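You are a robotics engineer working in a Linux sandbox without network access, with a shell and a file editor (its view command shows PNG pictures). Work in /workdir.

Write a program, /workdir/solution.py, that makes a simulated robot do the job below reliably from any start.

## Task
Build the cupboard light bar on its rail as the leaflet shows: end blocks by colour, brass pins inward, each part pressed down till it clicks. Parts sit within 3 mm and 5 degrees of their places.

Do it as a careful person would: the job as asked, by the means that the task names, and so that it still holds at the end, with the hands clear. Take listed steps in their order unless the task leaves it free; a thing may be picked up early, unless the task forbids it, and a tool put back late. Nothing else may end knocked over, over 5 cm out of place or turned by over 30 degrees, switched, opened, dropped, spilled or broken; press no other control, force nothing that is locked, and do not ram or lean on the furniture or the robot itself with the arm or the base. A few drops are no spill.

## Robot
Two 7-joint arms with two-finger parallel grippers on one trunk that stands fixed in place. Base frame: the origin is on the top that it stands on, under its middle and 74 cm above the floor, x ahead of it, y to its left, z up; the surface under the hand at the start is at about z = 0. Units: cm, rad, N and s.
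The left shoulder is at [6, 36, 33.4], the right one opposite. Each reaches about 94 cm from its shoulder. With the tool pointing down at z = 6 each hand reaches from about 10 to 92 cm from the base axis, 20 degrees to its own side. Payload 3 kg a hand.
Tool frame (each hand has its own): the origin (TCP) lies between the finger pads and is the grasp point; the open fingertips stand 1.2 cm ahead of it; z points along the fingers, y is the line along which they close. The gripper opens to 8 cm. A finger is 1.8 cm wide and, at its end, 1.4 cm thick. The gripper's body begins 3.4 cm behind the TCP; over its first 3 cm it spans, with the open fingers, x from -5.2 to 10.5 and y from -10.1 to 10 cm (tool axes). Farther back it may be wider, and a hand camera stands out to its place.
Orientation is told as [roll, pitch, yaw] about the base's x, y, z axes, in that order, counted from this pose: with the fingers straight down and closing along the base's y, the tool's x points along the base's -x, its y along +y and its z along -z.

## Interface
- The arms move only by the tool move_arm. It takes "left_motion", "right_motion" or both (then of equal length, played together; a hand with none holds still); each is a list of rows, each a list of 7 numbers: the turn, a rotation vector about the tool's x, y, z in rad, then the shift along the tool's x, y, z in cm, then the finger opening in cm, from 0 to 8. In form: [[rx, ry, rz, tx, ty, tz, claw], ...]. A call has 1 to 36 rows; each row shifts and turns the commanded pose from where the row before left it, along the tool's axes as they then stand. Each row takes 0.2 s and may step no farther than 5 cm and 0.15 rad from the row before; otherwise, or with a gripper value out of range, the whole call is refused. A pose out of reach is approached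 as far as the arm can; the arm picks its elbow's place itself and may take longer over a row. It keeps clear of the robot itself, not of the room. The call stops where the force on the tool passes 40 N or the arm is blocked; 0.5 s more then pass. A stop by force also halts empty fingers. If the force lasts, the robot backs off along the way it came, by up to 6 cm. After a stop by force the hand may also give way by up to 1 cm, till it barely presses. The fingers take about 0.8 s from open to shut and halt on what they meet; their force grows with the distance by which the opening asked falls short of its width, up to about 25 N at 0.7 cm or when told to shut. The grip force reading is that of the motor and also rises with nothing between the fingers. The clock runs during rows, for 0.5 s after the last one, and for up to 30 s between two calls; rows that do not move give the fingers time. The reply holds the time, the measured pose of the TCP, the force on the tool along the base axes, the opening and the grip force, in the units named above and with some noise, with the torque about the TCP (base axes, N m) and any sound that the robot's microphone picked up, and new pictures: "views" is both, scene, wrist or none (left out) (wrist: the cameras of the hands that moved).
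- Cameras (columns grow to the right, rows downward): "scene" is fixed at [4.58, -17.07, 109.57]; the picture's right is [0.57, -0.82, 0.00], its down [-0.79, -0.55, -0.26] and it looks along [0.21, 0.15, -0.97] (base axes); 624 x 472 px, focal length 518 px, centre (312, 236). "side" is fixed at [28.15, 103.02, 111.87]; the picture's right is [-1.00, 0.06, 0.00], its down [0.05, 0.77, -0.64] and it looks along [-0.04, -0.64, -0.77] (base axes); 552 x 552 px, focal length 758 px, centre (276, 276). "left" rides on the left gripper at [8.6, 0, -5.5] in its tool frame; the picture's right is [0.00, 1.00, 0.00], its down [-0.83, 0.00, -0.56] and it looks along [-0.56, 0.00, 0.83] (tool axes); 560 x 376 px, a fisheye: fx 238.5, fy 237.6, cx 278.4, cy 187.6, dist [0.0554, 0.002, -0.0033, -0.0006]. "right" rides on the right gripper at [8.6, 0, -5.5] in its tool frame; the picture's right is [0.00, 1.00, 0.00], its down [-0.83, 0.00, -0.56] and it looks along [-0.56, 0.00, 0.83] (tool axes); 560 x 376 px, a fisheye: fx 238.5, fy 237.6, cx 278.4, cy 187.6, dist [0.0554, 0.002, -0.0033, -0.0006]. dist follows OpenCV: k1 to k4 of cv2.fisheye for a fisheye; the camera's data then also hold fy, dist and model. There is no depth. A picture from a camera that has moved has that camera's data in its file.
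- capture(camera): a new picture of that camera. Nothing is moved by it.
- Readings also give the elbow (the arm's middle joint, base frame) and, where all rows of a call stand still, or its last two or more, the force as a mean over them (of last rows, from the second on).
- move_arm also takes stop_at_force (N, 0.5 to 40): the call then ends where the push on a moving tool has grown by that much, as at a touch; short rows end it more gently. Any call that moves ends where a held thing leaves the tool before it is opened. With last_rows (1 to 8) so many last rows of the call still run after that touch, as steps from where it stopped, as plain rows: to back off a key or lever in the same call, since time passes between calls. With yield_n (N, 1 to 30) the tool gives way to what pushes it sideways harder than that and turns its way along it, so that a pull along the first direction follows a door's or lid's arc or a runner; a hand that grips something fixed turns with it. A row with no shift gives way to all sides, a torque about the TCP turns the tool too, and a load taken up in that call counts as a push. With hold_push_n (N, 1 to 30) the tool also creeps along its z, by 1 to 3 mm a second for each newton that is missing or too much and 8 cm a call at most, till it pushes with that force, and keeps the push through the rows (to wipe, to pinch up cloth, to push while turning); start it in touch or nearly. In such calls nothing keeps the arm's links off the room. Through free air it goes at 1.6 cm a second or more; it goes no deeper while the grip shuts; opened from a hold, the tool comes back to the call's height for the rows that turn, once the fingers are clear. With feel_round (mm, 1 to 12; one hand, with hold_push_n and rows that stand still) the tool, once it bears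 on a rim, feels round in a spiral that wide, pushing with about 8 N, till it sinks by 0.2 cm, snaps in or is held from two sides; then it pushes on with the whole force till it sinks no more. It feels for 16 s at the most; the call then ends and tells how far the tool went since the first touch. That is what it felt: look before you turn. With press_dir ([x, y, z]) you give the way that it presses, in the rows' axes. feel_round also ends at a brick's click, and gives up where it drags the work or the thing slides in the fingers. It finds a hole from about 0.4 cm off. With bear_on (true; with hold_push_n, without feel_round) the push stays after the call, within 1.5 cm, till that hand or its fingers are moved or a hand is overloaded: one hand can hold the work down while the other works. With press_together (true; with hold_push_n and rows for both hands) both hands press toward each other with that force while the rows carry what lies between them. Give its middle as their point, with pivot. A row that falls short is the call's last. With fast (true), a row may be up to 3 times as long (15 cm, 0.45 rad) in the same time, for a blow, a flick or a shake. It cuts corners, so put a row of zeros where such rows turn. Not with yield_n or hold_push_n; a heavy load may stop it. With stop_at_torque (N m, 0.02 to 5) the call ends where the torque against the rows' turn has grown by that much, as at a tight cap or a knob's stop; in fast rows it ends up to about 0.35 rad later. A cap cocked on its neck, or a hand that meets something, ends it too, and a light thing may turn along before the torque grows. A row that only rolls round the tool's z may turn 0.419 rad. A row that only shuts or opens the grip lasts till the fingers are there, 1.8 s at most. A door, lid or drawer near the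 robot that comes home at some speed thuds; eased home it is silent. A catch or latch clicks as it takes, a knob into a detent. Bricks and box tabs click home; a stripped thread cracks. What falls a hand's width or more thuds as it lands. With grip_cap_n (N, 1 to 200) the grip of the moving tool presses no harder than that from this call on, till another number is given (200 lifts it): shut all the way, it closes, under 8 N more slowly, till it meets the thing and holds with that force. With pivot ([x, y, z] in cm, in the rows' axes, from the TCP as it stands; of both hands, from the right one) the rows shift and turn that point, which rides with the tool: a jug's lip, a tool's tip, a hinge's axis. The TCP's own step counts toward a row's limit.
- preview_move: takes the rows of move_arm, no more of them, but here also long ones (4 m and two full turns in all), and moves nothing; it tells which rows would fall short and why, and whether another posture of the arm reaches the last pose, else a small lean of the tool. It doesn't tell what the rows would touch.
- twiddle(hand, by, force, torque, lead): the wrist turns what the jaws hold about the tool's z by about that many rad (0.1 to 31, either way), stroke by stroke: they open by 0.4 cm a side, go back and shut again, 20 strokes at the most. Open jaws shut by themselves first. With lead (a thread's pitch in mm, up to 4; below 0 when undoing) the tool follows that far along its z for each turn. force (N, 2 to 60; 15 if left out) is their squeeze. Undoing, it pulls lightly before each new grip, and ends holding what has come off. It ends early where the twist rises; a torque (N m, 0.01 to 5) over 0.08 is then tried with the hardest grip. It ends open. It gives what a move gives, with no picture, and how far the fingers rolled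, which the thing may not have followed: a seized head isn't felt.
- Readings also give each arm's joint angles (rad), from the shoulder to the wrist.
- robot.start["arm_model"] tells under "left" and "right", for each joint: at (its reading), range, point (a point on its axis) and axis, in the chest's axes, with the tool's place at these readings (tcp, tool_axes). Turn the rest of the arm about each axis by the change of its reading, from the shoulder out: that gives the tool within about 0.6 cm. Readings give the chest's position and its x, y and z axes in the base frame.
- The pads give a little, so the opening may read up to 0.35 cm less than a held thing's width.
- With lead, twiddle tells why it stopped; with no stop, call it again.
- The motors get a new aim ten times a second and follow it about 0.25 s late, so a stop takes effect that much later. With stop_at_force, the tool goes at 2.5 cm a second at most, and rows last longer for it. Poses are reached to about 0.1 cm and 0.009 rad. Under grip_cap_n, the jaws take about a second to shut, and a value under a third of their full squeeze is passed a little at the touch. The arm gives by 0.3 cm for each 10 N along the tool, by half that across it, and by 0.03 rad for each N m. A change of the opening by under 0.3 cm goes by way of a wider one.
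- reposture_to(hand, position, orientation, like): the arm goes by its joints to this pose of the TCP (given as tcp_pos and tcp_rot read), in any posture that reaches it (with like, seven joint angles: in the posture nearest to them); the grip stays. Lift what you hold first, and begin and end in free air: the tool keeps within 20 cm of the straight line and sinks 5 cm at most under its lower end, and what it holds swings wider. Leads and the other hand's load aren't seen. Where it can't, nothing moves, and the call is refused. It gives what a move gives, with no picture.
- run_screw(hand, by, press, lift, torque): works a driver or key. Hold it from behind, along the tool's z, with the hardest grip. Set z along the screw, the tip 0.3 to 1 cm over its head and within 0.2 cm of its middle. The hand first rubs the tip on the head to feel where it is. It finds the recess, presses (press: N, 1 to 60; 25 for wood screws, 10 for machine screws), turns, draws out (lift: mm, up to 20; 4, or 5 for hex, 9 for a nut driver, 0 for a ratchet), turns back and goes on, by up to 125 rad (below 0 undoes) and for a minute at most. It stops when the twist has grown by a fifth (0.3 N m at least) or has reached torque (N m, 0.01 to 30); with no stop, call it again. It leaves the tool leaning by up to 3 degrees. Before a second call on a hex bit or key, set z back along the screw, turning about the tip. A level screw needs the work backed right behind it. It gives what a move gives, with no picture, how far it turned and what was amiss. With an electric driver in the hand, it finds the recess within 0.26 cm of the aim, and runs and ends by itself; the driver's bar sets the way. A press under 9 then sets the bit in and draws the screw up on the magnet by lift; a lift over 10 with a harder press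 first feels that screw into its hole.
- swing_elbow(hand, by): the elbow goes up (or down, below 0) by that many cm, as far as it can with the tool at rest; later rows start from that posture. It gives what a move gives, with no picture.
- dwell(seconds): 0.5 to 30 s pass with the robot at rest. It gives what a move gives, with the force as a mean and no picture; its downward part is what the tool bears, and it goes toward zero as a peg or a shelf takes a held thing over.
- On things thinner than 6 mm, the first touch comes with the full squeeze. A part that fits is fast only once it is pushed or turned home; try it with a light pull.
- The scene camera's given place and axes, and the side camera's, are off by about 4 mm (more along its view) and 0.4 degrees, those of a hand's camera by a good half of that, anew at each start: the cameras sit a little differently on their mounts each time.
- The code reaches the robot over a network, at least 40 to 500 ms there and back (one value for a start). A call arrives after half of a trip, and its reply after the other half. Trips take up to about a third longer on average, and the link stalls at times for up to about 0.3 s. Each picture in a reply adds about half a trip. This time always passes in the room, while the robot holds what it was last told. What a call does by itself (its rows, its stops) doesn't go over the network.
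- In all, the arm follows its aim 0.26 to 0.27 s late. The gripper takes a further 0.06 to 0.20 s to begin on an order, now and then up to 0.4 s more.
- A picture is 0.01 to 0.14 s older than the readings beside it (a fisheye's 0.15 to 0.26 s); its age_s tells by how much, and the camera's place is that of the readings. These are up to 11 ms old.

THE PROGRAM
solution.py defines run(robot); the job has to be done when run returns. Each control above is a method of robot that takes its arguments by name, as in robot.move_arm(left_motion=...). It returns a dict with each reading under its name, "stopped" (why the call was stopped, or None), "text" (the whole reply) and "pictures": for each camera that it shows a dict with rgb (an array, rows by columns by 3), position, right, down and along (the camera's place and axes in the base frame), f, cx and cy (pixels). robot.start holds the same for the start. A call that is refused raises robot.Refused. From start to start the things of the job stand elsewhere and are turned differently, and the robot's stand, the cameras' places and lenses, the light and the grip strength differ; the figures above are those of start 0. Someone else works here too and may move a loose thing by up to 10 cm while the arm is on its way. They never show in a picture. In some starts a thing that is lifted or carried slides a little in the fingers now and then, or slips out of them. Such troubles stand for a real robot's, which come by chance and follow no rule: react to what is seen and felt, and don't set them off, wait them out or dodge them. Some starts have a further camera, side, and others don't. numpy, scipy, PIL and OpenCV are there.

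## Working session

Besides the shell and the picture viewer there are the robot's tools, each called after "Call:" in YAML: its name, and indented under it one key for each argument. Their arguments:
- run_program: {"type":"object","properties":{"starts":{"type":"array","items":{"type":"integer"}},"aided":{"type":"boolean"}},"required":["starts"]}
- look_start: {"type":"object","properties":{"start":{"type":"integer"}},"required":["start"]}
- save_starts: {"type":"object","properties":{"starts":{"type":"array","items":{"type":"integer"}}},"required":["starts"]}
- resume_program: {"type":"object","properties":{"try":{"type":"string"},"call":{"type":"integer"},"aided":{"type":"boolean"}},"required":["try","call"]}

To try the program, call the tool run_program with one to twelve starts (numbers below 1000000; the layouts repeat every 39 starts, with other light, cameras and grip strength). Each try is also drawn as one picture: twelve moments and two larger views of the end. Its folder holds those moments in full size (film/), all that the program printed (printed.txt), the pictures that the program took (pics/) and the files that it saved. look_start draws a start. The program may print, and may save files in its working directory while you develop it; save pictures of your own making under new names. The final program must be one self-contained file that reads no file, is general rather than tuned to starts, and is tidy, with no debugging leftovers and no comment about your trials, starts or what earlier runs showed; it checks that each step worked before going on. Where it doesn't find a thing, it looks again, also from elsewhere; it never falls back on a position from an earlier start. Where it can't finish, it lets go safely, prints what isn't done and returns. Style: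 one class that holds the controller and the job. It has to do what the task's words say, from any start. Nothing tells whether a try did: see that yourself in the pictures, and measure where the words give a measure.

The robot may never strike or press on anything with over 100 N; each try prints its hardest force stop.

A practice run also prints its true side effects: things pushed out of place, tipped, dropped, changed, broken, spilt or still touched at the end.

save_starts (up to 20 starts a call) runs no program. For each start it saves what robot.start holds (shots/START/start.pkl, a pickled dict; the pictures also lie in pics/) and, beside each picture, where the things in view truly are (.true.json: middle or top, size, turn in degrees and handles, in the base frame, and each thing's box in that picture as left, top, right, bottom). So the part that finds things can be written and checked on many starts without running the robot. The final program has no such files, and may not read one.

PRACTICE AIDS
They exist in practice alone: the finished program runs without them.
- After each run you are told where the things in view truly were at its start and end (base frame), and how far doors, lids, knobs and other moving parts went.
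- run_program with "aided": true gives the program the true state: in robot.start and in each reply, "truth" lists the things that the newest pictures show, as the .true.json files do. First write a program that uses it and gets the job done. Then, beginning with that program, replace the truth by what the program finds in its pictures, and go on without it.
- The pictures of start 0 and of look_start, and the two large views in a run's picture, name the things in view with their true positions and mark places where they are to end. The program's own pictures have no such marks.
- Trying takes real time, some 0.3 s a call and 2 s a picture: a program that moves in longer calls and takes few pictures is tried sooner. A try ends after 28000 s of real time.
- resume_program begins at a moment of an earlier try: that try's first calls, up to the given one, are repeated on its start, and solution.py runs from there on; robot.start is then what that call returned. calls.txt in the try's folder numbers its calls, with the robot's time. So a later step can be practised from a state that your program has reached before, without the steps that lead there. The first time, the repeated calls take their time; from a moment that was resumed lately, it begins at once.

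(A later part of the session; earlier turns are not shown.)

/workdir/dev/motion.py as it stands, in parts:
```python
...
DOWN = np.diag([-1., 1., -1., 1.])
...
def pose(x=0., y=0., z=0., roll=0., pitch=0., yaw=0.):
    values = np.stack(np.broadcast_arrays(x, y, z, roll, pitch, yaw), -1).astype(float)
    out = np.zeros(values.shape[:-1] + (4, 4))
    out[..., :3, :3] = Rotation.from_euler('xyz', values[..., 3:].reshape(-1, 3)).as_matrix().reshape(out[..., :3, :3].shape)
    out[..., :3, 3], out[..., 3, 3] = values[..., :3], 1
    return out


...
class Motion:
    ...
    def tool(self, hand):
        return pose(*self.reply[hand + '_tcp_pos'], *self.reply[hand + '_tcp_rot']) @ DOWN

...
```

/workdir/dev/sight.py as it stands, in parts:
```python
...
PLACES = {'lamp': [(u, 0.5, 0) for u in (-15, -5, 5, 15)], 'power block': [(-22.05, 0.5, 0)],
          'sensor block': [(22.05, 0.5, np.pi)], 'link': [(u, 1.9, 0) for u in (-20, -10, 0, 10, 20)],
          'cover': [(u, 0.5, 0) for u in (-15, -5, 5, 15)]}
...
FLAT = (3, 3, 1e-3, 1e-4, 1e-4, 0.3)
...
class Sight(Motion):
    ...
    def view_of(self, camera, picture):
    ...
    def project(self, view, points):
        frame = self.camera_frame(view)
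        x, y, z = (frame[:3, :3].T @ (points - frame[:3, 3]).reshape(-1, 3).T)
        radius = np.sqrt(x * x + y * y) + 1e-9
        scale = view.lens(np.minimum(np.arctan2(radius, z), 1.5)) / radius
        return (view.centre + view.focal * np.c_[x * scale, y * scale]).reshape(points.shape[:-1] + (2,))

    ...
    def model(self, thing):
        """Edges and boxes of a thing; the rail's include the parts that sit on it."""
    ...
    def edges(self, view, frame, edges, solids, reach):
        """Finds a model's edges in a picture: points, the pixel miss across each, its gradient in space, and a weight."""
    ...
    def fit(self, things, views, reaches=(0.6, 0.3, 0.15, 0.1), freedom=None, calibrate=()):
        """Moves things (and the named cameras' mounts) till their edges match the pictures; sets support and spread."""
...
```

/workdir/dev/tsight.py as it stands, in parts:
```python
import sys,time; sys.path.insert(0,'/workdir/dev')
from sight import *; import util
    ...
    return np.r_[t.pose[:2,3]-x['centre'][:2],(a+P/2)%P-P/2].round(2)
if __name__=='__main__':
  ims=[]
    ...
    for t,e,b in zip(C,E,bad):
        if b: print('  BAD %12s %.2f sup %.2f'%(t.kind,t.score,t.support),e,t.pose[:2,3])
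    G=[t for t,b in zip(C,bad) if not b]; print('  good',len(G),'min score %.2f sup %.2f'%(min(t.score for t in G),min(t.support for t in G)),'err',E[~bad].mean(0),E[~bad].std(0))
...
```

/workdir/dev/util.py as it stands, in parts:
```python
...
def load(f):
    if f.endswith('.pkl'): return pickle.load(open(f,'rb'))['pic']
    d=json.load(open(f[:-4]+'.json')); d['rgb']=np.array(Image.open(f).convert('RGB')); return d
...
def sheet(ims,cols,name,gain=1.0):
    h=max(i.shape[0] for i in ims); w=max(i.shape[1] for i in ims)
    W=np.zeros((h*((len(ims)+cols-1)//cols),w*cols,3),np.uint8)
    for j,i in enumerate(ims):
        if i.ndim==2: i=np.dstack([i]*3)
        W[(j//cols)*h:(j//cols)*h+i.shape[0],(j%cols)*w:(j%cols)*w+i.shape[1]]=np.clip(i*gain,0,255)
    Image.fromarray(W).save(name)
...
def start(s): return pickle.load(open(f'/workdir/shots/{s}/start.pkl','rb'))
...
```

```bash
cd /workdir; cat dev/exp3.py dev/base.py; cat runs/005_start4/printed.txt | cut -c1-220 | head -120
```

```text
import numpy as np, cv2, pickle, math, time
from scipy.spatial.transform import Rotation as Rot
R0=np.diag([-1.,1.,-1.])
def ori(yaw,pitch=0,roll=0):
    return Rot.from_euler('xyz',[roll,pitch,yaw]).as_matrix()@R0
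class B:
    def __init__(s,robot):
        s.r=robot; s.last=robot.start; s.n=0
        s.cmd={h:s.pose(h) for h in('left','right')}
    def pose(s,h):
        return np.array(s.last[h+'_tcp_pos'],float), Rot.from_euler('xyz',s.last[h+'_tcp_rot']).as_matrix()@R0
    def rows(s,h,way,step=4.0,turn=0.14):
        p,R=s.cmd[h]; rows=[]
        for q,Q,c in way:
            q=np.array(q,float)
            rv=Rot.from_matrix(R.T@Q).as_rotvec()
            n=max(1,int(np.ceil(max(np.linalg.norm(q-p)/step,np.linalg.norm(rv)/turn))))
            d=(q-p)/n
            for i in range(n):
                rows.append([*(rv/n),*(R.T@d),min(8,max(0,c))])
                R=R@Rot.from_rotvec(rv/n).as_matrix()
            p=q
        s.cmd[h]=(p,R)
        return [[float(x) for x in r] for r in rows]
    def go(s,h,way,views='none',step=4.0,still=0,tag='',**kw):
        rows=s.rows(h,way,step)
        rows+= [[0,0,0,0,0,0,rows[-1][6]]]*still
        while rows:
            s.last=s.r.move_arm(**{h+'_motion':rows[:36]},views=views if len(rows)<=36 else 'none',**kw); rows=rows[36:]
            if s.last['stopped'] or 'out of reach' in s.last['text']: 
                s.show(h,tag); s.cmd[h]=s.pose(h); return s.last
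        s.show(h,tag)
        return s.last
    def show(s,h,tag=''):
        l=s.last; p,R=s.pose(h); q,Q=s.cmd[h]
        extra=[x for x in l['text'].split('\n') if not x.startswith(('left_','right_','chest','time','left joints','right joints','truth'))]
        print(tag,'t',l['time'],l[h+'_tcp_pos'],'err',np.round(p-q,2),np.round(Rot.from_matrix(R@Q.T).as_rotvec(),3),'F',l.get(h+'_mean force',l[h+'_force']),'op',l[h+'_opening'],l[h+'_finger_force'],l['stopped'] or '',extra or '')
    def keep(s,name,cam):
        pickle.dump({'pic':s.last['pictures'][cam],'read':{k:v for k,v in s.last.items() if k!='pictures'}},open(name+'.pkl','wb'))
    def truth(s,name,near):
        c=[t for t in s.last['truth'] if t['name']==name]
        return min(c,key=lambda t:np.hypot(t['centre'][0]-near[0],t['centre'][1]-near[1])) if c else None
def run(robot):
    b=B(robot); D=np.radians
    T=robot.start['truth']
    b.go('left',[([45,55,42],ori(0),8)],still=1)
    h='right'
    b.go(h,[([40,-10,25],ori(0),8)],still=1)
    def rail():
        t=b.truth('light rail',[30,0]); a=D(t['yaw']); return np.array(t['centre'][:2]),np.array([np.cos(a),np.sin(a)]),a
    RL=rail()
    def exact(p,R,c,tag):
        b.go(h,[(p,R,c)],still=1,tag='');
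        e=b.pose(h)[0]-np.array(p); 
    cnt=[0]
    def job(t,u,w,gz,seat,offs,along=0):
        nonlocal RL
        x,y=t['centre'][:2]; a=D(t['yaw'])+along
        az=math.atan2(y+36,x-6); a=(a-az-0.7+np.pi/2)%np.pi-np.pi/2+az+0.7
        if 'block' in t['name']:
            a=D(t['yaw']); a=(a-az-0.7+np.pi)%(2*np.pi)-np.pi+az+0.7
        R=ori(a); cnt[0]+=1; n=t['name'].split()[0]+str(cnt[0])
        print('=====',n,t['centre'],t['yaw'],np.degrees(a))
        Rm=ori(az+0.7)
        b.go(h,[([x,y,9],Rm,w+1.6),([x,y,9],R,w+1.6),([x,y,5],R,w+1.6)],still=3,views='wrist',tag='#'); b.keep(n+'pre',h)
        b.go(h,[([x,y,gz],R,w+1.6)],still=1,step=1,tag='#')
        b.go(h,[([x,y,gz],R,0)],still=2,tag='grip')
        p0,_=b.pose(h); d0=np.array([x,y])-p0[:2]; ax=d0@[np.cos(a),np.sin(a)]; gz=p0[2]
        b.go(h,[([x,y,9],R,0),([x,y,9],Rm,0)],tag='#')
        c,e,ra=RL
        pa=ra+np.pi if 'block' not in t['name'] else ra%(2*np.pi)
        if 'block' in t['name'] and pa>np.pi+1: pa-=2*np.pi
        R=ori(pa); nrm=np.array([-e[1],e[0]])
        tgt=c+u*e-ax*np.array([np.cos(pa),np.sin(pa)])
        zs=gz+seat
        b.go(h,[([*tgt,9],Rm,0),([*tgt,9],R,0),([*tgt,zs+2.0],R,0)],still=3,views='wrist',tag='#'); b.keep(n+'hover',h)
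        c,e,ra=RL=rail(); print('rail',c)
        for du,dv in offs:
            q=tgt+du*e+dv*nrm
            b.go(h,[([*q,zs+(1.9 if 'opal' in t['name'] else 1.0)],R,0)],tag='#')
            b.go(h,[([*q,zs-0.3],R,0)],step=0.1,stop_at_force=6,tag='#')
            txt=b.last['text']; p,_=b.pose(h)
            print('  off',du,dv,'now',np.round([(p[:2]-tgt)@e,(p[:2]-tgt)@nrm,p[2]-zs],2),b.last['right_force'],'SNAP' if 'heard' in txt else '',rail()[0])
            if 'heard' in txt: print([l for l in txt.split('\n') if 'heard' in l],{k:v for k,v in b.last.items() if 'heard' in k}); break
            b.go(h,[([*b.cmd[h][0][:2],zs+(1.9 if 'opal' in t['name'] else 1.0)],R,0)],tag='#')
        else:
            b.go(h,[([*tgt,zs+0.6],R,0)],tag='#')
            b.go(h,[([*tgt,zs-1.0],R,0)],step=0.1,stop_at_force=25,tag='hard')
        b.go(h,[(b.cmd[h][0],R,w+1.2)],still=1,tag='#')
        b.go(h,[([*tgt,6.5],R,w+1.2)],still=3,views='wrist',tag='#'); b.keep(n+'after',h)
        print(b.truth(t['name'],tgt),c+u*e)
        b.go(h,[([*tgt,9],R,w+1.2),([*tgt,9],Rm,w+1.2)],tag='#')
    by=lambda n:sorted([t for t in T if t['name']==n],key=lambda t:-t['centre'][1])
    S=[.5,.4,.3,.2,.1]
    A=[[(s,0) for s in S],[(0,s) for s in S],[(-s,0) for s in S],[(0,-s) for s in S],[(s*.7,s*.7) for s in S]]
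    for t,u,o in zip(by('lamp module'),(-15,-5,5,15),A): job(t,u,2.8,1.7,0.5,o)
    b.go('right',[([35,-25,20],ori(0),8)],tag='#')
    for t,dst,w in ((by('power block')[0],(35.5,17.5),2.8),([t for t in T if t['centre'][0]>49][0],(38,2),1.8)):
        x,y=t['centre'][:2]; a=(D(t['yaw'])+np.pi/2)%np.pi-np.pi/2; R=ori(a)
        b.go('left',[([x,y,25],ori(0),w+1.6),([x,y,9],R,w+1.6),([x,y,1.7],R,w+1.6)],still=1,tag='#')
        b.go('left',[([x,y,1.7],R,0)],still=1,tag='#')
        b.go('left',[([x,y,7],R,0),([*dst,7],ori(0),0),([*dst,1.75],ori(0),0)],still=1,tag='#')
        b.go('left',[([*dst,1.75],ori(0),w+1.5)],still=1,tag='#')
        b.go('left',[([*dst,12],ori(0),w+1.5)],still=1,views='wrist',tag='#')
        t.update(b.truth(t['name'],dst)); print(t)
    b.go('left',[([42,30,25],ori(0),8),([45,55,42],ori(0),8)],tag='#')
    job(by('power block')[0],-22.05,2.8,1.7,0.5,A[2])
    job(by('sensor block')[0],22.05,2.8,1.7,0.5,A[1])
    for t,u,o in zip(by('link piece'),(-20,-10,0,10,20),A): job(t,u,1.8,1.7,1.8,o)
    for t,u,o in zip(by('opal cover'),(-15,-5,5,15),A): job(t,u,3.6,2.2,0.6,o)
import numpy as np, cv2, pickle, math, time
from scipy.spatial.transform import Rotation as Rot
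R0=np.diag([-1.,1.,-1.])
def ori(yaw,pitch=0,roll=0):
    return Rot.from_euler('xyz',[roll,pitch,yaw]).as_matrix()@R0
class B:
    def __init__(s,robot):
        s.r=robot; s.last=robot.start; s.n=0
        s.cmd={h:s.pose(h) for h in('left','right')}
    def pose(s,h):
        return np.array(s.last[h+'_tcp_pos'],float), Rot.from_euler('xyz',s.last[h+'_tcp_rot']).as_matrix()@R0
    def rows(s,h,way,step=4.0,turn=0.14):
        p,R=s.cmd[h]; rows=[]
        for q,Q,c in way:
            q=np.array(q,float)
            rv=Rot.from_matrix(R.T@Q).as_rotvec()
            n=max(1,int(np.ceil(max(np.linalg.norm(q-p)/step,np.linalg.norm(rv)/turn))))
            d=(q-p)/n
            for i in range(n):
                rows.append([*(rv/n),*(R.T@d),min(8,max(0,c))])
                R=R@Rot.from_rotvec(rv/n).as_matrix()
            p=q
        s.cmd[h]=(p,R)
        return [[float(x) for x in r] for r in rows]
    def go(s,h,way,views='none',step=4.0,still=0,tag='',**kw):
        rows=s.rows(h,way,step)
        rows+= [[0,0,0,0,0,0,rows[-1][6]]]*still
        while rows:
            s.last=s.r.move_arm(**{h+'_motion':rows[:36]},views=views if len(rows)<=36 else 'none',**kw); rows=rows[36:]
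            if s.last['stopped'] or 'out of reach' in s.last['text']: 
                s.show(h,tag); s.cmd[h]=s.pose(h); return s.last
        s.show(h,tag)
        return s.last
    def show(s,h,tag=''):
        l=s.last; p,R=s.pose(h); q,Q=s.cmd[h]
        extra=[x for x in l['text'].split('\n') if not x.startswith(('left_','right_','chest','time','left joints','right joints','truth'))]
        print(tag,'t',l['time'],l[h+'_tcp_pos'],'err',np.round(p-q,2),np.round(Rot.from_matrix(R@Q.T).as_rotvec(),3),'F',l.get(h+'_mean force',l[h+'_force']),'op',l[h+'_opening'],l[h+'_finger_force'],l['stopped'] or '',extra or '')
    def keep(s,name,cam):
        pickle.dump({'pic':s.last['pictures'][cam],'read':{k:v for k,v in s.last.items() if k!='pictures'}},open(name+'.pkl','wb'))
    def truth(s,name,near):
        c=[t for t in s.last['truth'] if t['name']==name]
        return min(c,key=lambda t:np.hypot(t['centre'][0]-near[0],t['centre'][1]-near[1])) if c else None
 t 2.9 [44.85, 54.82, 41.81] err [-0.15 -0.18 -0.19] [-0.002  0.     0.   ] F [0.4, -0.2, -0.1] op 7.99 0.1  ['head pan, tilt: [0.08, 1.129]']
 t 4.5 [39.87, -9.98, 25.04] err [-0.13  0.02  0.04] [ 0.    -0.002  0.   ] F [0.4, 0.2, -0.4] op 8.02 0.0  ['head pan, tilt: [0.08, 1.129]']
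===== lamp1 [19.0, 18.5, 1.1] 123.0 123.00000000000001
# t 9.1 [19.04, 18.39, 5.12] err [ 0.04 -0.11  0.12] [ 0.003 -0.001 -0.002] F [0.08, 0.69, -0.51] op 4.38 0.1  ['head pan, tilt: [0.08, 1.129]']
# t 10.7 [19.0, 18.46, 1.71] err [ 0.   -0.04  0.01] [ 0.003 -0.001 -0.002] F [0.3, 0.0, -0.1] op 4.38 0.0  ['head pan, tilt: [0.08, 1.129]']
grip t 12.1 [19.0, 18.46, 1.71] err [ 0.   -0.04  0.01] [ 0.003 -0.001 -0.002] F [-0.01, -0.02, 0.46] op 2.72 34.0  ['head pan, tilt: [0.08, 1.129]']
# t 13.3 [19.02, 18.57, 8.95] err [ 0.02  0.07 -0.05] [-0.001  0.003 -0.002] F [0.2, 0.8, 0.6] op 2.72 33.9  ['head pan, tilt: [0.08, 1.129]']
# t 16.3 [28.74, 23.4, 4.24] err [ 0.08 -0.06  0.03] [ 0.002  0.002 -0.   ] F [0.2, 0.34, -0.64] op 2.72 34.1  ['head pan, tilt: [0.08, 1.129]']
rail [28.4  8.5]
# t 17.2 [28.69, 23.01, 3.23] err [0.04 0.05 0.02] [ 0.002  0.002 -0.   ] F [-0.3, 0.5, -0.8] op 2.72 34.3  ['head pan, tilt: [0.08, 1.129]']
# t 19.4 [28.72, 23.01, 2.81] err [0.07 0.05 0.9 ] [ 0.002  0.002 -0.   ] F [-0.1, -0.3, 1.2] op 2.72 34.3 stopped in row 8 (right hand): the force on the tool changed by as much as was asked; the commanded pose now lies
  off 0.5 0 now [0.45 0.07 0.6 ] [-0.1, -0.3, 1.2]  [28.4  8.5]
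# t 20.2 [28.7, 22.93, 3.2] err [-0.02 -0.08 -0.01] [ 0.002  0.002 -0.   ] F [0.1, -0.8, -0.7] op 2.72 33.9  ['head pan, tilt: [0.08, 1.129]']
# t 21.1 [28.67, 22.93, 3.18] err [ 0.02 -0.13 -0.03] [ 0.002  0.002 -0.   ] F [0.0, -0.6, -0.6] op 2.72 33.9  ['head pan, tilt: [0.08, 1.129]']
# t 23.3 [28.56, 23.06, 2.82] err [-0.09 -0.    0.91] [ 0.002  0.002 -0.   ] F [-0.8, 0.8, 0.7] op 2.72 34.1 stopped in row 8 (right hand): the force on the tool changed by as much as was asked; the commanded pose now li
  off 0.4 0 now [ 0.41 -0.09  0.61] [-0.8, 0.8, 0.7]  [28.4  8.5]
# t 24.1 [28.6, 23.0, 3.16] err [ 0.04 -0.06 -0.05] [-0.005 -0.005 -0.001] F [0.0, -0.7, 0.3] op 2.72 34.0  ['head pan, tilt: [0.08, 1.129]']
# t 24.9 [28.72, 23.13, 3.15] err [ 0.06 -0.03 -0.06] [-0.003 -0.003 -0.001] F [-0.5, -0.5, 0.6] op 2.72 34.1  ['head pan, tilt: [0.08, 1.129]']
# t 27.2 [28.74, 23.16, 2.82] err [ 0.08 -0.    0.91] [-0.002 -0.003 -0.001] F [0.0, 0.0, 1.3] op 2.72 34.2 stopped in row 9 (right hand): the force on the tool changed by as much as was asked; the commanded pose now lie
  off 0.3 0 now [0.3  0.08 0.61] [0.0, 0.0, 1.3]  [28.4  8.5]
# t 28.0 [28.69, 23.08, 3.23] err [-0.05 -0.08  0.02] [-0.003 -0.003 -0.001] F [0.1, 0.8, 0.1] op 2.72 33.9  ['head pan, tilt: [0.08, 1.129]']
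# t 28.8 [28.62, 23.15, 3.19] err [-0.04 -0.11 -0.02] [-0.003 -0.003 -0.001] F [-0.2, 0.3, -0.3] op 2.72 34.0  ['head pan, tilt: [0.08, 1.129]']
# t 31.3 [28.64, 23.32, 2.72] err [-0.02  0.06  0.81] [-0.002 -0.003 -0.001] F [-0.5, 1.0, 0.6] op 2.72 33.6 stopped in row 9 (right hand): the force on the tool changed by as much as was asked; the commanded pose now li
  off 0.2 0 now [ 0.14 -0.02  0.51] [-0.5, 1.0, 0.6]  [28.4  8.5]
# t 32.1 [28.62, 23.18, 3.16] err [-0.02 -0.14 -0.05] [-0.005 -0.003 -0.002] F [-0.7, -0.1, -0.1] op 2.72 34.1  ['head pan, tilt: [0.08, 1.129]']
# t 33.0 [28.61, 23.29, 3.18] err [-0.05 -0.07 -0.03] [-0.003  0.005  0.007] F [0.0, -0.3, -0.6] op 2.72 33.7  ['head pan, tilt: [0.08, 1.129]']
# t 35.4 [28.61, 23.33, 2.67] err [-0.05 -0.03  0.76] [0.    0.005 0.007] F [0.9, 0.1, 0.4] op 2.72 34.2 stopped in row 9 (right hand): the force on the tool changed by as much as was asked; the commanded pose now lies o
  off 0.1 0 now [ 0.14 -0.05  0.46] [0.9, 0.1, 0.4]  [28.4  8.4]
# t 36.2 [28.6, 23.3, 3.21] err [-0.01 -0.03  0.  ] [-0.    -0.003 -0.001] F [0.0, -0.1, 0.7] op 2.72 33.8  ['head pan, tilt: [0.08, 1.129]']
# t 37.0 [28.73, 23.43, 2.82] err [ 0.07 -0.03  0.01] [ 0.002 -0.003 -0.001] F [0.1, -0.2, -1.1] op 2.72 34.2  ['head pan, tilt: [0.08, 1.129]']
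hard t 40.5 [28.64, 23.44, 2.49] err [-0.02 -0.02  1.28] [ 0.009 -0.003 -0.001] F [-0.4, 0.8, -3.5] op 2.72 33.7 stopped in row 14 (right hand): the force on the tool changed by as much as was asked; the commanded pose n
# t 42.0 [28.67, 23.38, 2.68] err [ 0.03 -0.06  0.19] [-0.007  0.004 -0.001] F [1.4, -0.4, -0.3] op 4.01 0.1  ['head pan, tilt: [0.08, 1.129]']
# t 43.6 [28.69, 23.38, 6.64] err [ 0.03 -0.08  0.14] [-0.009  0.004 -0.001] F [0.02, -0.35, -0.12] op 4.01 0.0  ['head pan, tilt: [0.08, 1.129]']
{'name': 'lamp module', 'centre': [28.6, 23.4, 1.6], 'size': [9.9, 2.8, 2.1], 'yaw': 89.0, 'tilt': 0, 'foot_top_z': [0.5, 2.6]} [28.6617861  23.49771543]
# t 45.2 [28.73, 23.55, 9.13] err [0.07 0.09 0.13] [-0.01   0.     0.003] F [-0.5, 1.3, 0.7] op 4.01 0.0  ['head pan, tilt: [0.08, 1.129]']
===== lamp2 [35.1, 15.6, 1.1] -89.0 91.00000000000001
# t 47.7 [35.1, 15.63, 5.3] err [0.   0.03 0.3 ] [-0.009 -0.     0.001] F [0.1, 0.42, -0.63] op 4.39 0.1  ['head pan, tilt: [0.08, 1.129]']
# t 49.3 [35.15, 15.54, 1.92] err [ 0.05 -0.06  0.22] [-0.009 -0.     0.001] F [-0.8, -0.3, 0.6] op 4.39 0.0  ['head pan, tilt: [0.08, 1.129]']
grip t 50.7 [35.15, 15.54, 1.93] err [ 0.05 -0.06  0.23] [-0.009 -0.     0.001] F [0.03, -0.08, 0.13] op 2.71 33.8  ['head pan, tilt: [0.08, 1.129]']
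# t 52.1 [35.19, 15.56, 9.27] err [ 0.09 -0.04  0.27] [-0.007  0.003 -0.007] F [0.2, 0.2, -0.6] op 2.71 34.1  ['head pan, tilt: [0.08, 1.129]']
# t 54.5 [28.66, 13.4, 4.74] err [ 0.17 -0.04  0.31] [-0.011  0.    -0.002] F [0.16, -0.15, -0.82] op 2.71 34.4  ['head pan, tilt: [0.08, 1.129]']
rail [28.4  8.4]
# t 55.4 [29.13, 13.4, 3.69] err [ 0.14 -0.03  0.26] [-0.01   0.    -0.003] F [0.2, 0.3, 0.4] op 2.71 34.2  ['head pan, tilt: [0.08, 1.129]']
# t 58.0 [28.98, 13.42, 3.02] err [-0.01 -0.01  0.89] [-0.01   0.    -0.001] F [0.0, 0.0, 0.4] op 2.71 34.4 stopped in row 10 (right hand): the force on the tool changed by as much as was asked; the commanded pose now li
  off 0 0.5 now [0.01 0.49 0.59] [0.0, 0.0, 0.4]  [28.4  8.4]
# t 58.8 [29.06, 13.42, 3.42] err [ 0.08  0.   -0.01] [-0.001  0.002 -0.003] F [0.7, 0.0, 0.4] op 2.71 34.4  ['head pan, tilt: [0.08, 1.129]']
# t 59.5 [28.94, 13.4, 3.44] err [ 0.05 -0.03  0.01] [ 0.     0.002 -0.001] F [-0.4, 0.5, -1.0] op 2.71 33.5  ['head pan, tilt: [0.08, 1.129]']
# t 61.4 [28.94, 13.45, 3.03] err [0.05 0.02 0.9 ] [-0.002  0.002 -0.003] F [0.6, -0.2, -0.1] op 2.71 34.0 stopped in row 6 (right hand): the force on the tool changed by as much as was asked; the commanded pose now lies
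  off 0 0.4 now [-0.02  0.45  0.6 ] [0.6, -0.2, -0.1]  [28.4  8.4]
# t 62.2 [28.91, 13.45, 3.38] err [-0.03  0.   -0.05] [-0.     0.     0.007] F [0.4, -0.4, -1.5] op 2.71 33.8  ['head pan, tilt: [0.08, 1.129]']
# t 63.0 [28.81, 13.43, 3.37] err [ 0.02 -0.   -0.06] [0.    0.    0.007] F [0.1, 1.4, -0.1] op 2.71 34.2  ['head pan, tilt: [0.08, 1.129]']
# t 65.1 [28.77, 13.44, 3.03] err [-0.02  0.01  0.9 ] [-0.002  0.     0.007] F [-0.8, 0.2, 0.4] op 2.71 34.1 stopped in row 8 (right hand): the force on the tool changed by as much as was asked; the commanded pose now li
  off 0 0.3 now [-0.01  0.28  0.6 ] [-0.8, 0.2, 0.4]  [28.4  8.4]
# t 66.0 [28.75, 13.39, 3.44] err [-0.02 -0.05  0.01] [ 0.007  0.002 -0.003] F [0.3, 0.8, -0.4] op 2.71 34.0  ['head pan, tilt: [0.08, 1.129]']
# t 66.8 [28.65, 13.36, 3.42] err [-0.04 -0.07 -0.01] [ 0.007  0.002 -0.001] F [-0.6, 0.7, -0.8] op 2.71 33.6  ['head pan, tilt: [0.08, 1.129]']
# t 69.2 [28.56, 13.4, 2.93] err [-0.13 -0.03  0.8 ] [ 0.007  0.002 -0.003] F [-0.9, 0.3, 0.2] op 2.71 34.4 stopped in row 9 (right hand): the force on the tool changed by as much as was asked; the commanded pose now lie
  off 0 0.2 now [0.04 0.07 0.5 ] [-0.9, 0.3, 0.2]  [28.4  8.4]
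# t 70.0 [28.61, 13.4, 3.42] err [ 0.05  0.   -0.01] [-0.002 -0.007 -0.003] F [0.1, 0.1, 0.3] op 2.71 33.9  ['head pan, tilt: [0.08, 1.129]']
# t 70.8 [28.7, 13.42, 3.42] err [ 0.11 -0.02 -0.01] [-0.002 -0.007 -0.003] F [0.2, 0.1, -0.8] op 2.71 34.0  ['head pan, tilt: [0.08, 1.129]']
# t 73.4 [28.64, 13.36, 2.88] err [ 0.05 -0.08  0.75] [-0.002 -0.007 -0.003] F [-0.2, 0.0, -0.1] op 2.71 33.5 stopped in row 10 (right hand): the force on the tool changed by as much as was asked; the commanded pose now 
  off 0 0.1 now [0.08 0.16 0.45] [-0.2, 0.0, -0.1]  [28.5  8.5]
# t 74.3 [28.61, 13.46, 3.4] err [-0.03  0.1  -0.03] [-0.002  0.002  0.006] F [-0.5, 0.3, -0.2] op 2.71 34.3  ['head pan, tilt: [0.08, 1.129]']
# t 75.1 [28.53, 13.51, 3.07] err [0.04 0.07 0.04] [-0.004  0.002  0.006] F [-0.2, -0.4, -0.8] op 2.71 33.7  ['head pan, tilt: [0.08, 1.129]']
hard t 77.5 [28.59, 13.51, 2.45] err [0.1  0.07 1.02] [-0.005  0.     0.005] F [0.3, -0.1, -0.4] op 2.71 33.6 stopped in row 9 (right hand): the force on the tool changed by as much as was asked; the commanded pose now l
# t 78.5 [28.48, 13.52, 2.38] err [-0.11  0.01 -0.07] [ 0.007 -0.    -0.001] F [0.2, -0.3, -0.3] op 4.0 0.1  ['head pan, tilt: [0.08, 1.129]']
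# t 80.1 [28.4, 13.37, 6.5] err [-0.09 -0.07  0.  ] [ 0.003  0.005 -0.001] F [-0.1, -0.06, 0.11] op 4.0 0.2  ['head pan, tilt: [0.08, 1.129]']
{'name': 'lamp module', 'centre': [28.7, 13.6, 1.6], 'size': [9.9, 2.8, 2.1], 'yaw': -91.0, 'tilt': 0, 'foot_top_z': [0.5, 2.6]} [28.48726203 13.39923848]
# t 81.4 [28.46, 13.43, 8.93] err [-0.03 -0.01 -0.07] [0.007 0.003 0.001] F [-0.8, 0.6, -0.2] op 4.0 0.0  ['head pan, tilt: [0.08, 1.129]']
===== lamp3 [38.5, 1.2, 1.1] -154.0 25.999999999999986
# t 85.2 [38.35, 1.13, 4.84] err [-0.15 -0.07 -0.16] [ 0.007  0.001 -0.002] F [0.06, 0.07, -0.12] op 4.41 0.0  ['head pan, tilt: [0.08, 1.129]']
# t 86.8 [38.37, 1.21, 1.6] err [-0.13  0.01 -0.1 ] [ 0.006  0.003 -0.002] F [-0.1, -0.3, 0.4] op 4.41 0.0  ['head pan, tilt: [0.08, 1.129]']
grip t 88.4 [38.37, 1.21, 1.6] err [-0.13  0.01 -0.1 ] [ 0.007  0.001 -0.002] F [0.0, 0.19, 0.13] op 2.73 34.1  ['head pan, tilt: [0.08, 1.129]']
# t 91.0 [38.41, 1.14, 8.81] err [-0.09 -0.06 -0.19] [ 0.003  0.007 -0.005] F [0.1, -0.2, 0.2] op 2.73 33.8  ['head pan, tilt: [0.08, 1.129]']
# t 93.5 [28.24, 3.11, 3.92] err [-0.07 -0.18 -0.18] [ 0.005 -0.    -0.002] F [0.31, 0.18, -0.52] op 2.73 34.1  ['head pan, tilt: [0.08, 1.129]']
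rail [28.6  8.6]
# t 95.1 [28.32, 3.69, 2.92] err [ 0.   -0.1  -0.18] [ 0.005 -0.    -0.   ] F [-0.2, -0.2, 1.0] op 2.73 34.0  ['head pan, tilt: [0.08, 1.129]']
# t 97.1 [28.29, 3.82, 2.67] err [-0.03  0.03  0.87] [ 0.005 -0.    -0.   ] F [-0.2, -0.1, 0.3] op 2.73 34.2 stopped in row 7 (right hand): the force on the tool changed by as much as was asked; the commanded pose now li
  off -0.5 0 now [-0.53 -0.03  0.57] [-0.2, -0.1, 0.3]  [28.6  8.9]
# t 98.6 [28.2, 3.71, 3.04] err [-0.09 -0.11 -0.06] [ 0.005 -0.    -0.002] F [-0.2, -0.3, -1.1] op 2.73 34.8  ['head pan, tilt: [0.08, 1.129]']
# t 99.4 [28.21, 3.59, 3.03] err [-0.11 -0.1  -0.07] [ 0.005 -0.    -0.002] F [0.6, -0.6, -0.3] op 2.73 33.7  ['head pan, tilt: [0.08, 1.129]']
# t 101.8 [28.35, 3.69, 2.57] err [0.03 0.   0.77] [ 0.002 -0.005 -0.005] F [1.5, -0.4, 0.0] op 2.73 34.0 stopped in row 9 (right hand): the force on the tool changed by as much as was asked; the commanded pose now lies 
  off -0.4 0 now [-0.4   0.03  0.47] [1.5, -0.4, 0.0]  [28.5  8.9]
# t 102.6 [28.37, 3.65, 3.09] err [ 0.02 -0.04 -0.01] [0.002 0.006 0.004] F [0.1, 0.0, -0.1] op 2.73 33.8  ['head pan, tilt: [0.08, 1.129]']
# t 103.4 [28.24, 3.55, 3.08] err [-0.08 -0.04 -0.02] [0.    0.006 0.005] F [-0.9, 0.8, -0.4] op 2.73 34.5  ['head pan, tilt: [0.08, 1.129]']
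# t 105.3 [28.24, 3.48, 2.67] err [-0.08 -0.11  0.87] [0.002 0.006 0.005] F [-0.4, 0.9, 1.0] op 2.73 34.3 stopped in row 7 (right hand): the force on the tool changed by as much as was asked; the commanded pose now lies 
  off -0.3 0 now [-0.19 -0.07  0.57] [-0.4, 0.9, 1.0]  [28.5  8.9]
# t 106.1 [28.25, 3.5, 3.1] err [0.01 0.02 0.  ] [-0.007  0.003  0.004] F [-0.4, 0.1, -1.4] op 2.73 33.8  ['head pan, tilt: [0.08, 1.129]']
# t 106.9 [28.23, 3.48, 3.08] err [-0.08 -0.01 -0.02] [-0.007  0.003  0.004] F [0.3, 0.2, 0.0] op 2.73 34.3  ['head pan, tilt: [0.08, 1.129]']
# t 109.4 [28.4, 3.62, 2.57] err [0.09 0.13 0.77] [0.    0.002 0.006] F [1.0, 0.2, 0.7] op 2.73 34.0 stopped in row 10 (right hand): the force on the tool changed by as much as was asked; the commanded pose now lies on t
  off -0.2 0 now [-0.33  0.08  0.47] [1.0, 0.2, 0.7]  [28.5  8.9]
# t 110.2 [28.32, 3.51, 3.07] err [-0.08 -0.11 -0.03] [-0.007  0.002 -0.003] F [0.1, -0.3, -1.1] op 2.73 33.2  ['head pan, tilt: [0.08, 1.129]']
# t 111.2 [28.24, 3.31, 3.03] err [-0.07 -0.08 -0.07] [-0.008  0.002 -0.003] F [-0.8, -0.7, -0.4] op 2.73 34.6  ['head pan, tilt: [0.08, 1.129]']
# t 113.0 [28.25, 3.31, 2.71] err [-0.06 -0.08  0.91] [-0.004  0.    -0.001] F [-0.3, 0.3, 0.5] op 2.73 33.7 stopped in row 7 (right hand): the force on the tool changed by as much as was asked; the commanded pose now li
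  off -0.1 0 now [-0.02 -0.06  0.61] [-0.3, 0.3, 0.5]  [28.5  8.8]
# t 113.8 [28.25, 3.33, 3.13] err [0.   0.02 0.03] [-0.004  0.    -0.001] F [-0.5, -0.1, -0.3] op 2.73 34.1  ['head pan, tilt: [0.08, 1.129]']
# t 114.7 [28.28, 3.31, 2.73] err [-0.03  0.02  0.03] [-0.004  0.    -0.001] F [-0.3, 0.1, -0.4] op 2.73 33.8  ['head pan, tilt: [0.08, 1.129]']
hard t 117.2 [28.31, 3.3, 2.66] err [-0.    0.01  1.56] [ 0.002 -0.002 -0.003] F [0.2, -0.6, 0.4] op 2.73 33.8 stopped in row 10 (right hand): the force on the tool changed by as much as was asked; the commanded pose now
# t 118.7 [28.31, 3.3, 2.65] err [ 0.    0.   -0.01] [ 0.002 -0.002 -0.003] F [1.1, -0.1, 0.2] op 4.02 0.0  ['head pan, tilt: [0.08, 1.129]']
# t 120.1 [28.35, 3.38, 6.5] err [0.04 0.09 0.  ] [-0.004  0.002 -0.002] F [0.01, -0.15, 0.33] op 4.02 0.0  ['head pan, tilt: [0.08, 1.129]']
{'name': 'lamp module', 'centre': [28.3, 3.5, 2.2], 'size': [9.9, 2.8, 2.1], 'yaw': -91.0, 'tilt': 0, 'foot_top_z': [1.1, 3.2]} [28.51273797  3.60076152]
# t 121.3 [28.34, 3.38, 8.97] err [ 0.03  0.09 -0.03] [-0.004  0.002 -0.002] F [-1.3, -0.7, 0.6] op 4.02 0.0  ['head pan, tilt: [0.08, 1.129]']
===== lamp4 [19.7, -4.7, 1.1] 119.0 119.0
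# t 123.8 [19.71, -4.71, 5.15] err [ 0.01 -0.01  0.15] [-0.     0.004  0.002] F [0.09, 0.42, -0.16] op 4.41 0.0  ['head pan, tilt: [0.08, 1.129]']
# t 125.4 [19.74, -4.66, 1.82] err [0.04 0.04 0.12] [-0.     0.004  0.003] F [0.1, 0.8, 1.1] op 4.41 0.1  ['head pan, tilt: [0.08, 1.129]']
grip t 127.1 [19.74, -4.66, 1.82] err [0.04 0.04 0.12] [-0.     0.004  0.003] F [-0.02, 0.01, -0.1] op 2.73 33.8  ['head pan, tilt: [0.08, 1.129]']
# t 128.6 [19.72, -4.71, 9.14] err [ 0.02 -0.01  0.14] [-0.002  0.001  0.001] F [-0.5, -0.6, -0.6] op 2.73 34.2  ['head pan, tilt: [0.08, 1.129]']
# t 131.4 [28.27, -6.67, 4.37] err [-0.07 -0.29  0.05] [ 0.002  0.002 -0.001] F [-0.02, 0.38, -0.91] op 2.73 34.4  ['head pan, tilt: [0.08, 1.129]']
rail [28.5  8.8]
# t 132.2 [27.73, -6.5, 3.41] err [-0.11 -0.13  0.09] [ 0.002  0.002 -0.001] F [0.3, 1.1, -1.0] op 2.73 34.4  ['head pan, tilt: [0.08, 1.129]']
# t 134.3 [27.84, -6.42, 2.91] err [ 0.   -0.05  0.89] [ 0.002  0.002 -0.001] F [0.5, 0.0, -0.4] op 2.73 33.9 stopped in row 7 (right hand): the force on the tool changed by as much as was asked; the commanded pose now l
  off 0 -0.5 now [ 0.05 -0.5   0.59] [0.5, 0.0, -0.4]  [28.5  8.8]
# t 135.1 [27.84, -6.38, 3.27] err [ 0.    0.04 -0.05] [-0.007  0.    -0.001] F [-0.5, -0.2, -0.1] op 2.73 34.2  ['head pan, tilt: [0.08, 1.129]']
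# t 135.9 [27.97, -6.28, 3.27] err [ 0.03  0.1  -0.05] [-0.007  0.    -0.001] F [1.1, 0.1, -0.4] op 2.73 33.9  ['head pan, tilt: [0.08, 1.129]']
# t 137.6 [27.93, -6.29, 2.91] err [-0.01  0.09  0.89] [-0.005  0.    -0.001] F [-0.1, -0.1, 0.5] op 2.73 34.0 stopped in row 5 (right hand): the force on the tool changed by as much as was asked; the commanded pose now 
  off 0 -0.4 now [-0.08 -0.41  0.59] [-0.1, -0.1, 0.5]  [28.5  8.8]
# t 138.4 [27.91, -6.3, 3.38] err [-0.02 -0.01  0.06] [ 0.002  0.002 -0.001] F [0.5, 0.5, 0.8] op 2.73 34.0  ['head pan, tilt: [0.08, 1.129]']
# t 139.2 [28.0, -6.4, 3.43] err [-0.04 -0.02  0.11] [ 0.002  0.002 -0.001] F [0.2, 0.2, -0.8] op 2.73 33.9  ['head pan, tilt: [0.08, 1.129]']
# t 141.3 [28.04, -6.4, 2.89] err [ 0.   -0.02  0.87] [ 0.002  0.002 -0.001] F [0.3, 0.2, 1.2] op 2.73 34.4 stopped in row 8 (right hand): the force on the tool changed by as much as was asked; the commanded pose now lie
  off 0 -0.3 now [ 0.02 -0.3   0.57] [0.3, 0.2, 1.2]  [28.5  8.8]
# t 142.1 [28.05, -6.42, 3.31] err [ 0.01 -0.02 -0.01] [ 0.002  0.002 -0.001] F [0.8, 0.9, -0.6] op 2.73 34.9  ['head pan, tilt: [0.08, 1.129]']
```

View /workdir/runs/005_start4/film.png

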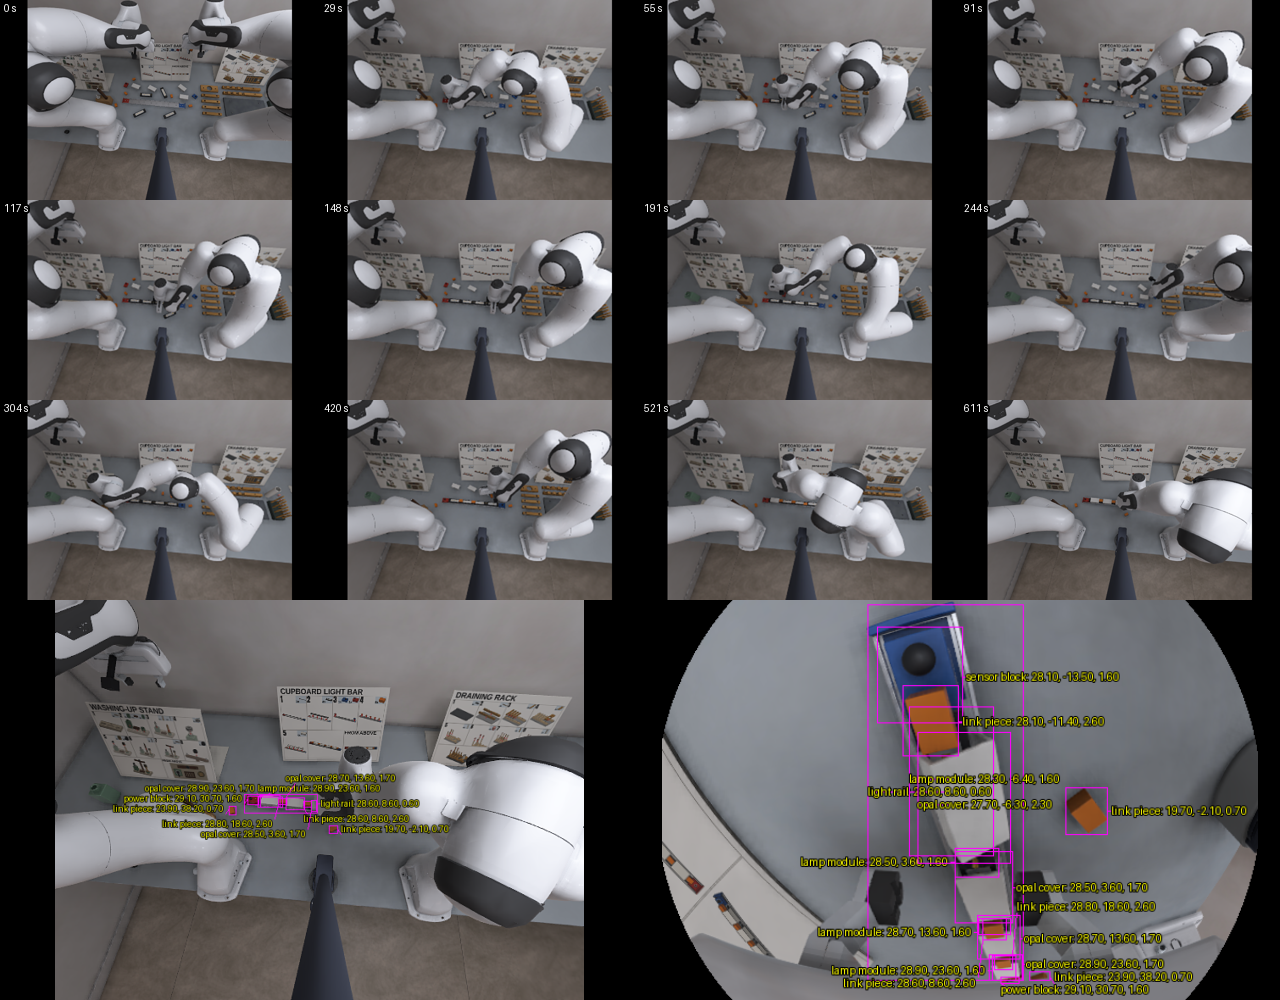

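```bash
cd /workdir/dev; cat > tclose.py <<'E'
import sys,time,pickle; sys.path.insert(0,'/workdir/dev')
from sight import *; import util
np.set_printoptions(suppress=True,precision=3,linewidth=150)
KIND={'light rail':'rail','lamp module':'lamp','power block':'power block','sensor block':'sensor block','link piece':'link','opal cover':'cover'}
def draw(m,v,things,S=2):
    im=cv2.resize(np.clip(v.rgb*1.4,0,255).astype(np.uint8),None,fx=S,fy=S,interpolation=cv2.INTER_CUBIC)
    models=[m.model(t) for t in things]; solids=[(t.pose,b) for t,(_,b) in zip(things,models)]
    for t,(e,b) in zip(things,models):
        f=m.edges(v,t.pose,e,solids,0.1)
        if f:
            for p,ms,w in zip(m.project(v,f[0]),f[1],f[3]):
                c=(0,255,0) if abs(ms)<.8 and w>.15 else (255,255,0) if w>.15 else (255,0,255)
                cv2.circle(im,tuple(np.rint((p+.5)*S-.5).astype(int)),1,c,-1)
    return im
if __name__=='__main__':
    st=util.start(4); m=Sight(SimpleNamespace(start=st)); m.view_of('right',st['pictures']['right'])
    ims=[]
    for n in sys.argv[1:]:
        d=pickle.load(open(f'/workdir/runs/005_start4/{n}.pkl','rb')); m.reply=d['read']; v=m.view_of('right',d['pic'])
        T=d['read']['truth']; tcp=m.tool('right')
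        things=[]; m.seated=[]
        r=[t for t in T if t['name']=='light rail']
        rail=SimpleNamespace(kind='rail',pose=pose(*r[0]['centre'][:2],yaw=np.radians(r[0]['yaw'])))
        held=None
        for t in T:
            k=KIND[t['name']]
            if k=='rail': continue
            P=pose(*t['centre'][:2],t['foot_top_z'][0],yaw=np.radians(t['yaw']+180*(k=='sensor block')))
            loc=np.linalg.inv(rail.pose)@P
            if np.hypot(*(P[:2,3]-tcp[:2,3]))<1.5 and 'after' not in n and (tcp[2,3]-P[2,3]<3 or 'pre' in n): held=SimpleNamespace(kind=k,pose=P)
            elif abs(loc[1,3])<.5:
                u,z,yaw=min(PLACES[k],key=lambda p:abs(p[0]-loc[0,3]))
                if abs(loc[2,3]-z)<.15: m.seated.append(SimpleNamespace(kind=k,place=pose(u,0,z,yaw=yaw)))
        things=[rail]+([held] if held else []); P0=[t.pose for t in things]
        m.fit(things,[v],(0.5,.3,.15,.1),freedom=[FLAT,(.5,.5,.3,.03,.05,.1) if 'hover' in n else FLAT][:len(things)])
        for t,p in zip(things,P0):
            D=np.linalg.inv(p)@t.pose
            print(n,t.kind,'sup %.2f'%t.support,D[:3,3],np.degrees(Rotation.from_matrix(D[:3,:3]).as_rotvec()).round(1),'spread',t.spread[[0,1,2,5]], 'inhand',(np.linalg.inv(tcp@DOWN)@t.pose)[:3,3] if t is held else '')
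        ims.append(draw(m,v,things)[:,240:-240])
    util.sheet(ims,3,'a.png')
E
python tclose.py lamp1hover lamp2hover power5hover sensor6hover link8hover opal12hover
```

```text
lamp1hover rail sup 0.80 [ 0.034 -0.044 -0.   ] [ 0.  -0.  -0.1] spread [0.124 0.014 0.001 0.001] inhand 
lamp1hover lamp sup 0.97 [ 0.117 -0.095 -0.027] [ 0.6  0.1 -0.3] spread [0.012 0.01  0.009 0.001] inhand [ 0.113 -0.059 -1.767]
lamp2hover rail sup 0.86 [ 0.     0.101 -0.   ] [ 0.  -0.  -0.1] spread [3.    0.005 0.001 0.001] inhand 
lamp2hover lamp sup 0.97 [-0.031  0.041 -0.061] [-0.  -0.2 -0.5] spread [0.011 0.01  0.009 0.001] inhand [ 0.154 -0.079 -1.999]
power5hover rail sup 0.96 [ 0.052 -0.118 -0.   ] [ 0.  -0.  -0.4] spread [0.021 0.014 0.001 0.001] inhand 
power5hover power block sup 0.70 [ 0.099 -0.015  0.016] [-0.1  0.6  0. ] spread [0.052 0.088 0.034 0.044] inhand [ 0.086 -0.013 -1.664]
sensor6hover rail sup 0.51 [ 0.     0.089 -0.   ] [-0.   0.  -0.3] spread [3.    0.03  0.001 0.002] inhand 
sensor6hover sensor block sup 0.71 [ 0.034 -0.007  0.002] [-0.2 -1.3 -0.4] spread [0.067 0.093 0.045 0.043] inhand [-0.03  -0.02  -1.638]
link8hover rail sup 0.85 [-0.069  0.062 -0.   ] [ 0.  -0.  -0.3] spread [0.005 0.003 0.001 0.   ] inhand 
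link8hover link sup 1.00 [ 0.005  0.117 -0.011] [-0.1 -1.1 -0.7] spread [0.047 0.037 0.034 0.024] inhand [ 0.056 -0.081 -1.61 ]
opal12hover rail sup 0.80 [-0.076 -0.003  0.   ] [-0.   0.  -0.1] spread [0.003 0.01  0.001 0.001] inhand 
opal12hover cover sup 0.81 [-0.069  0.072 -0.153] [-0.1  1.6  0.2] spread [0.016 0.013 0.014 0.002] inhand [ 0.019 -0.035 -2.194]
```

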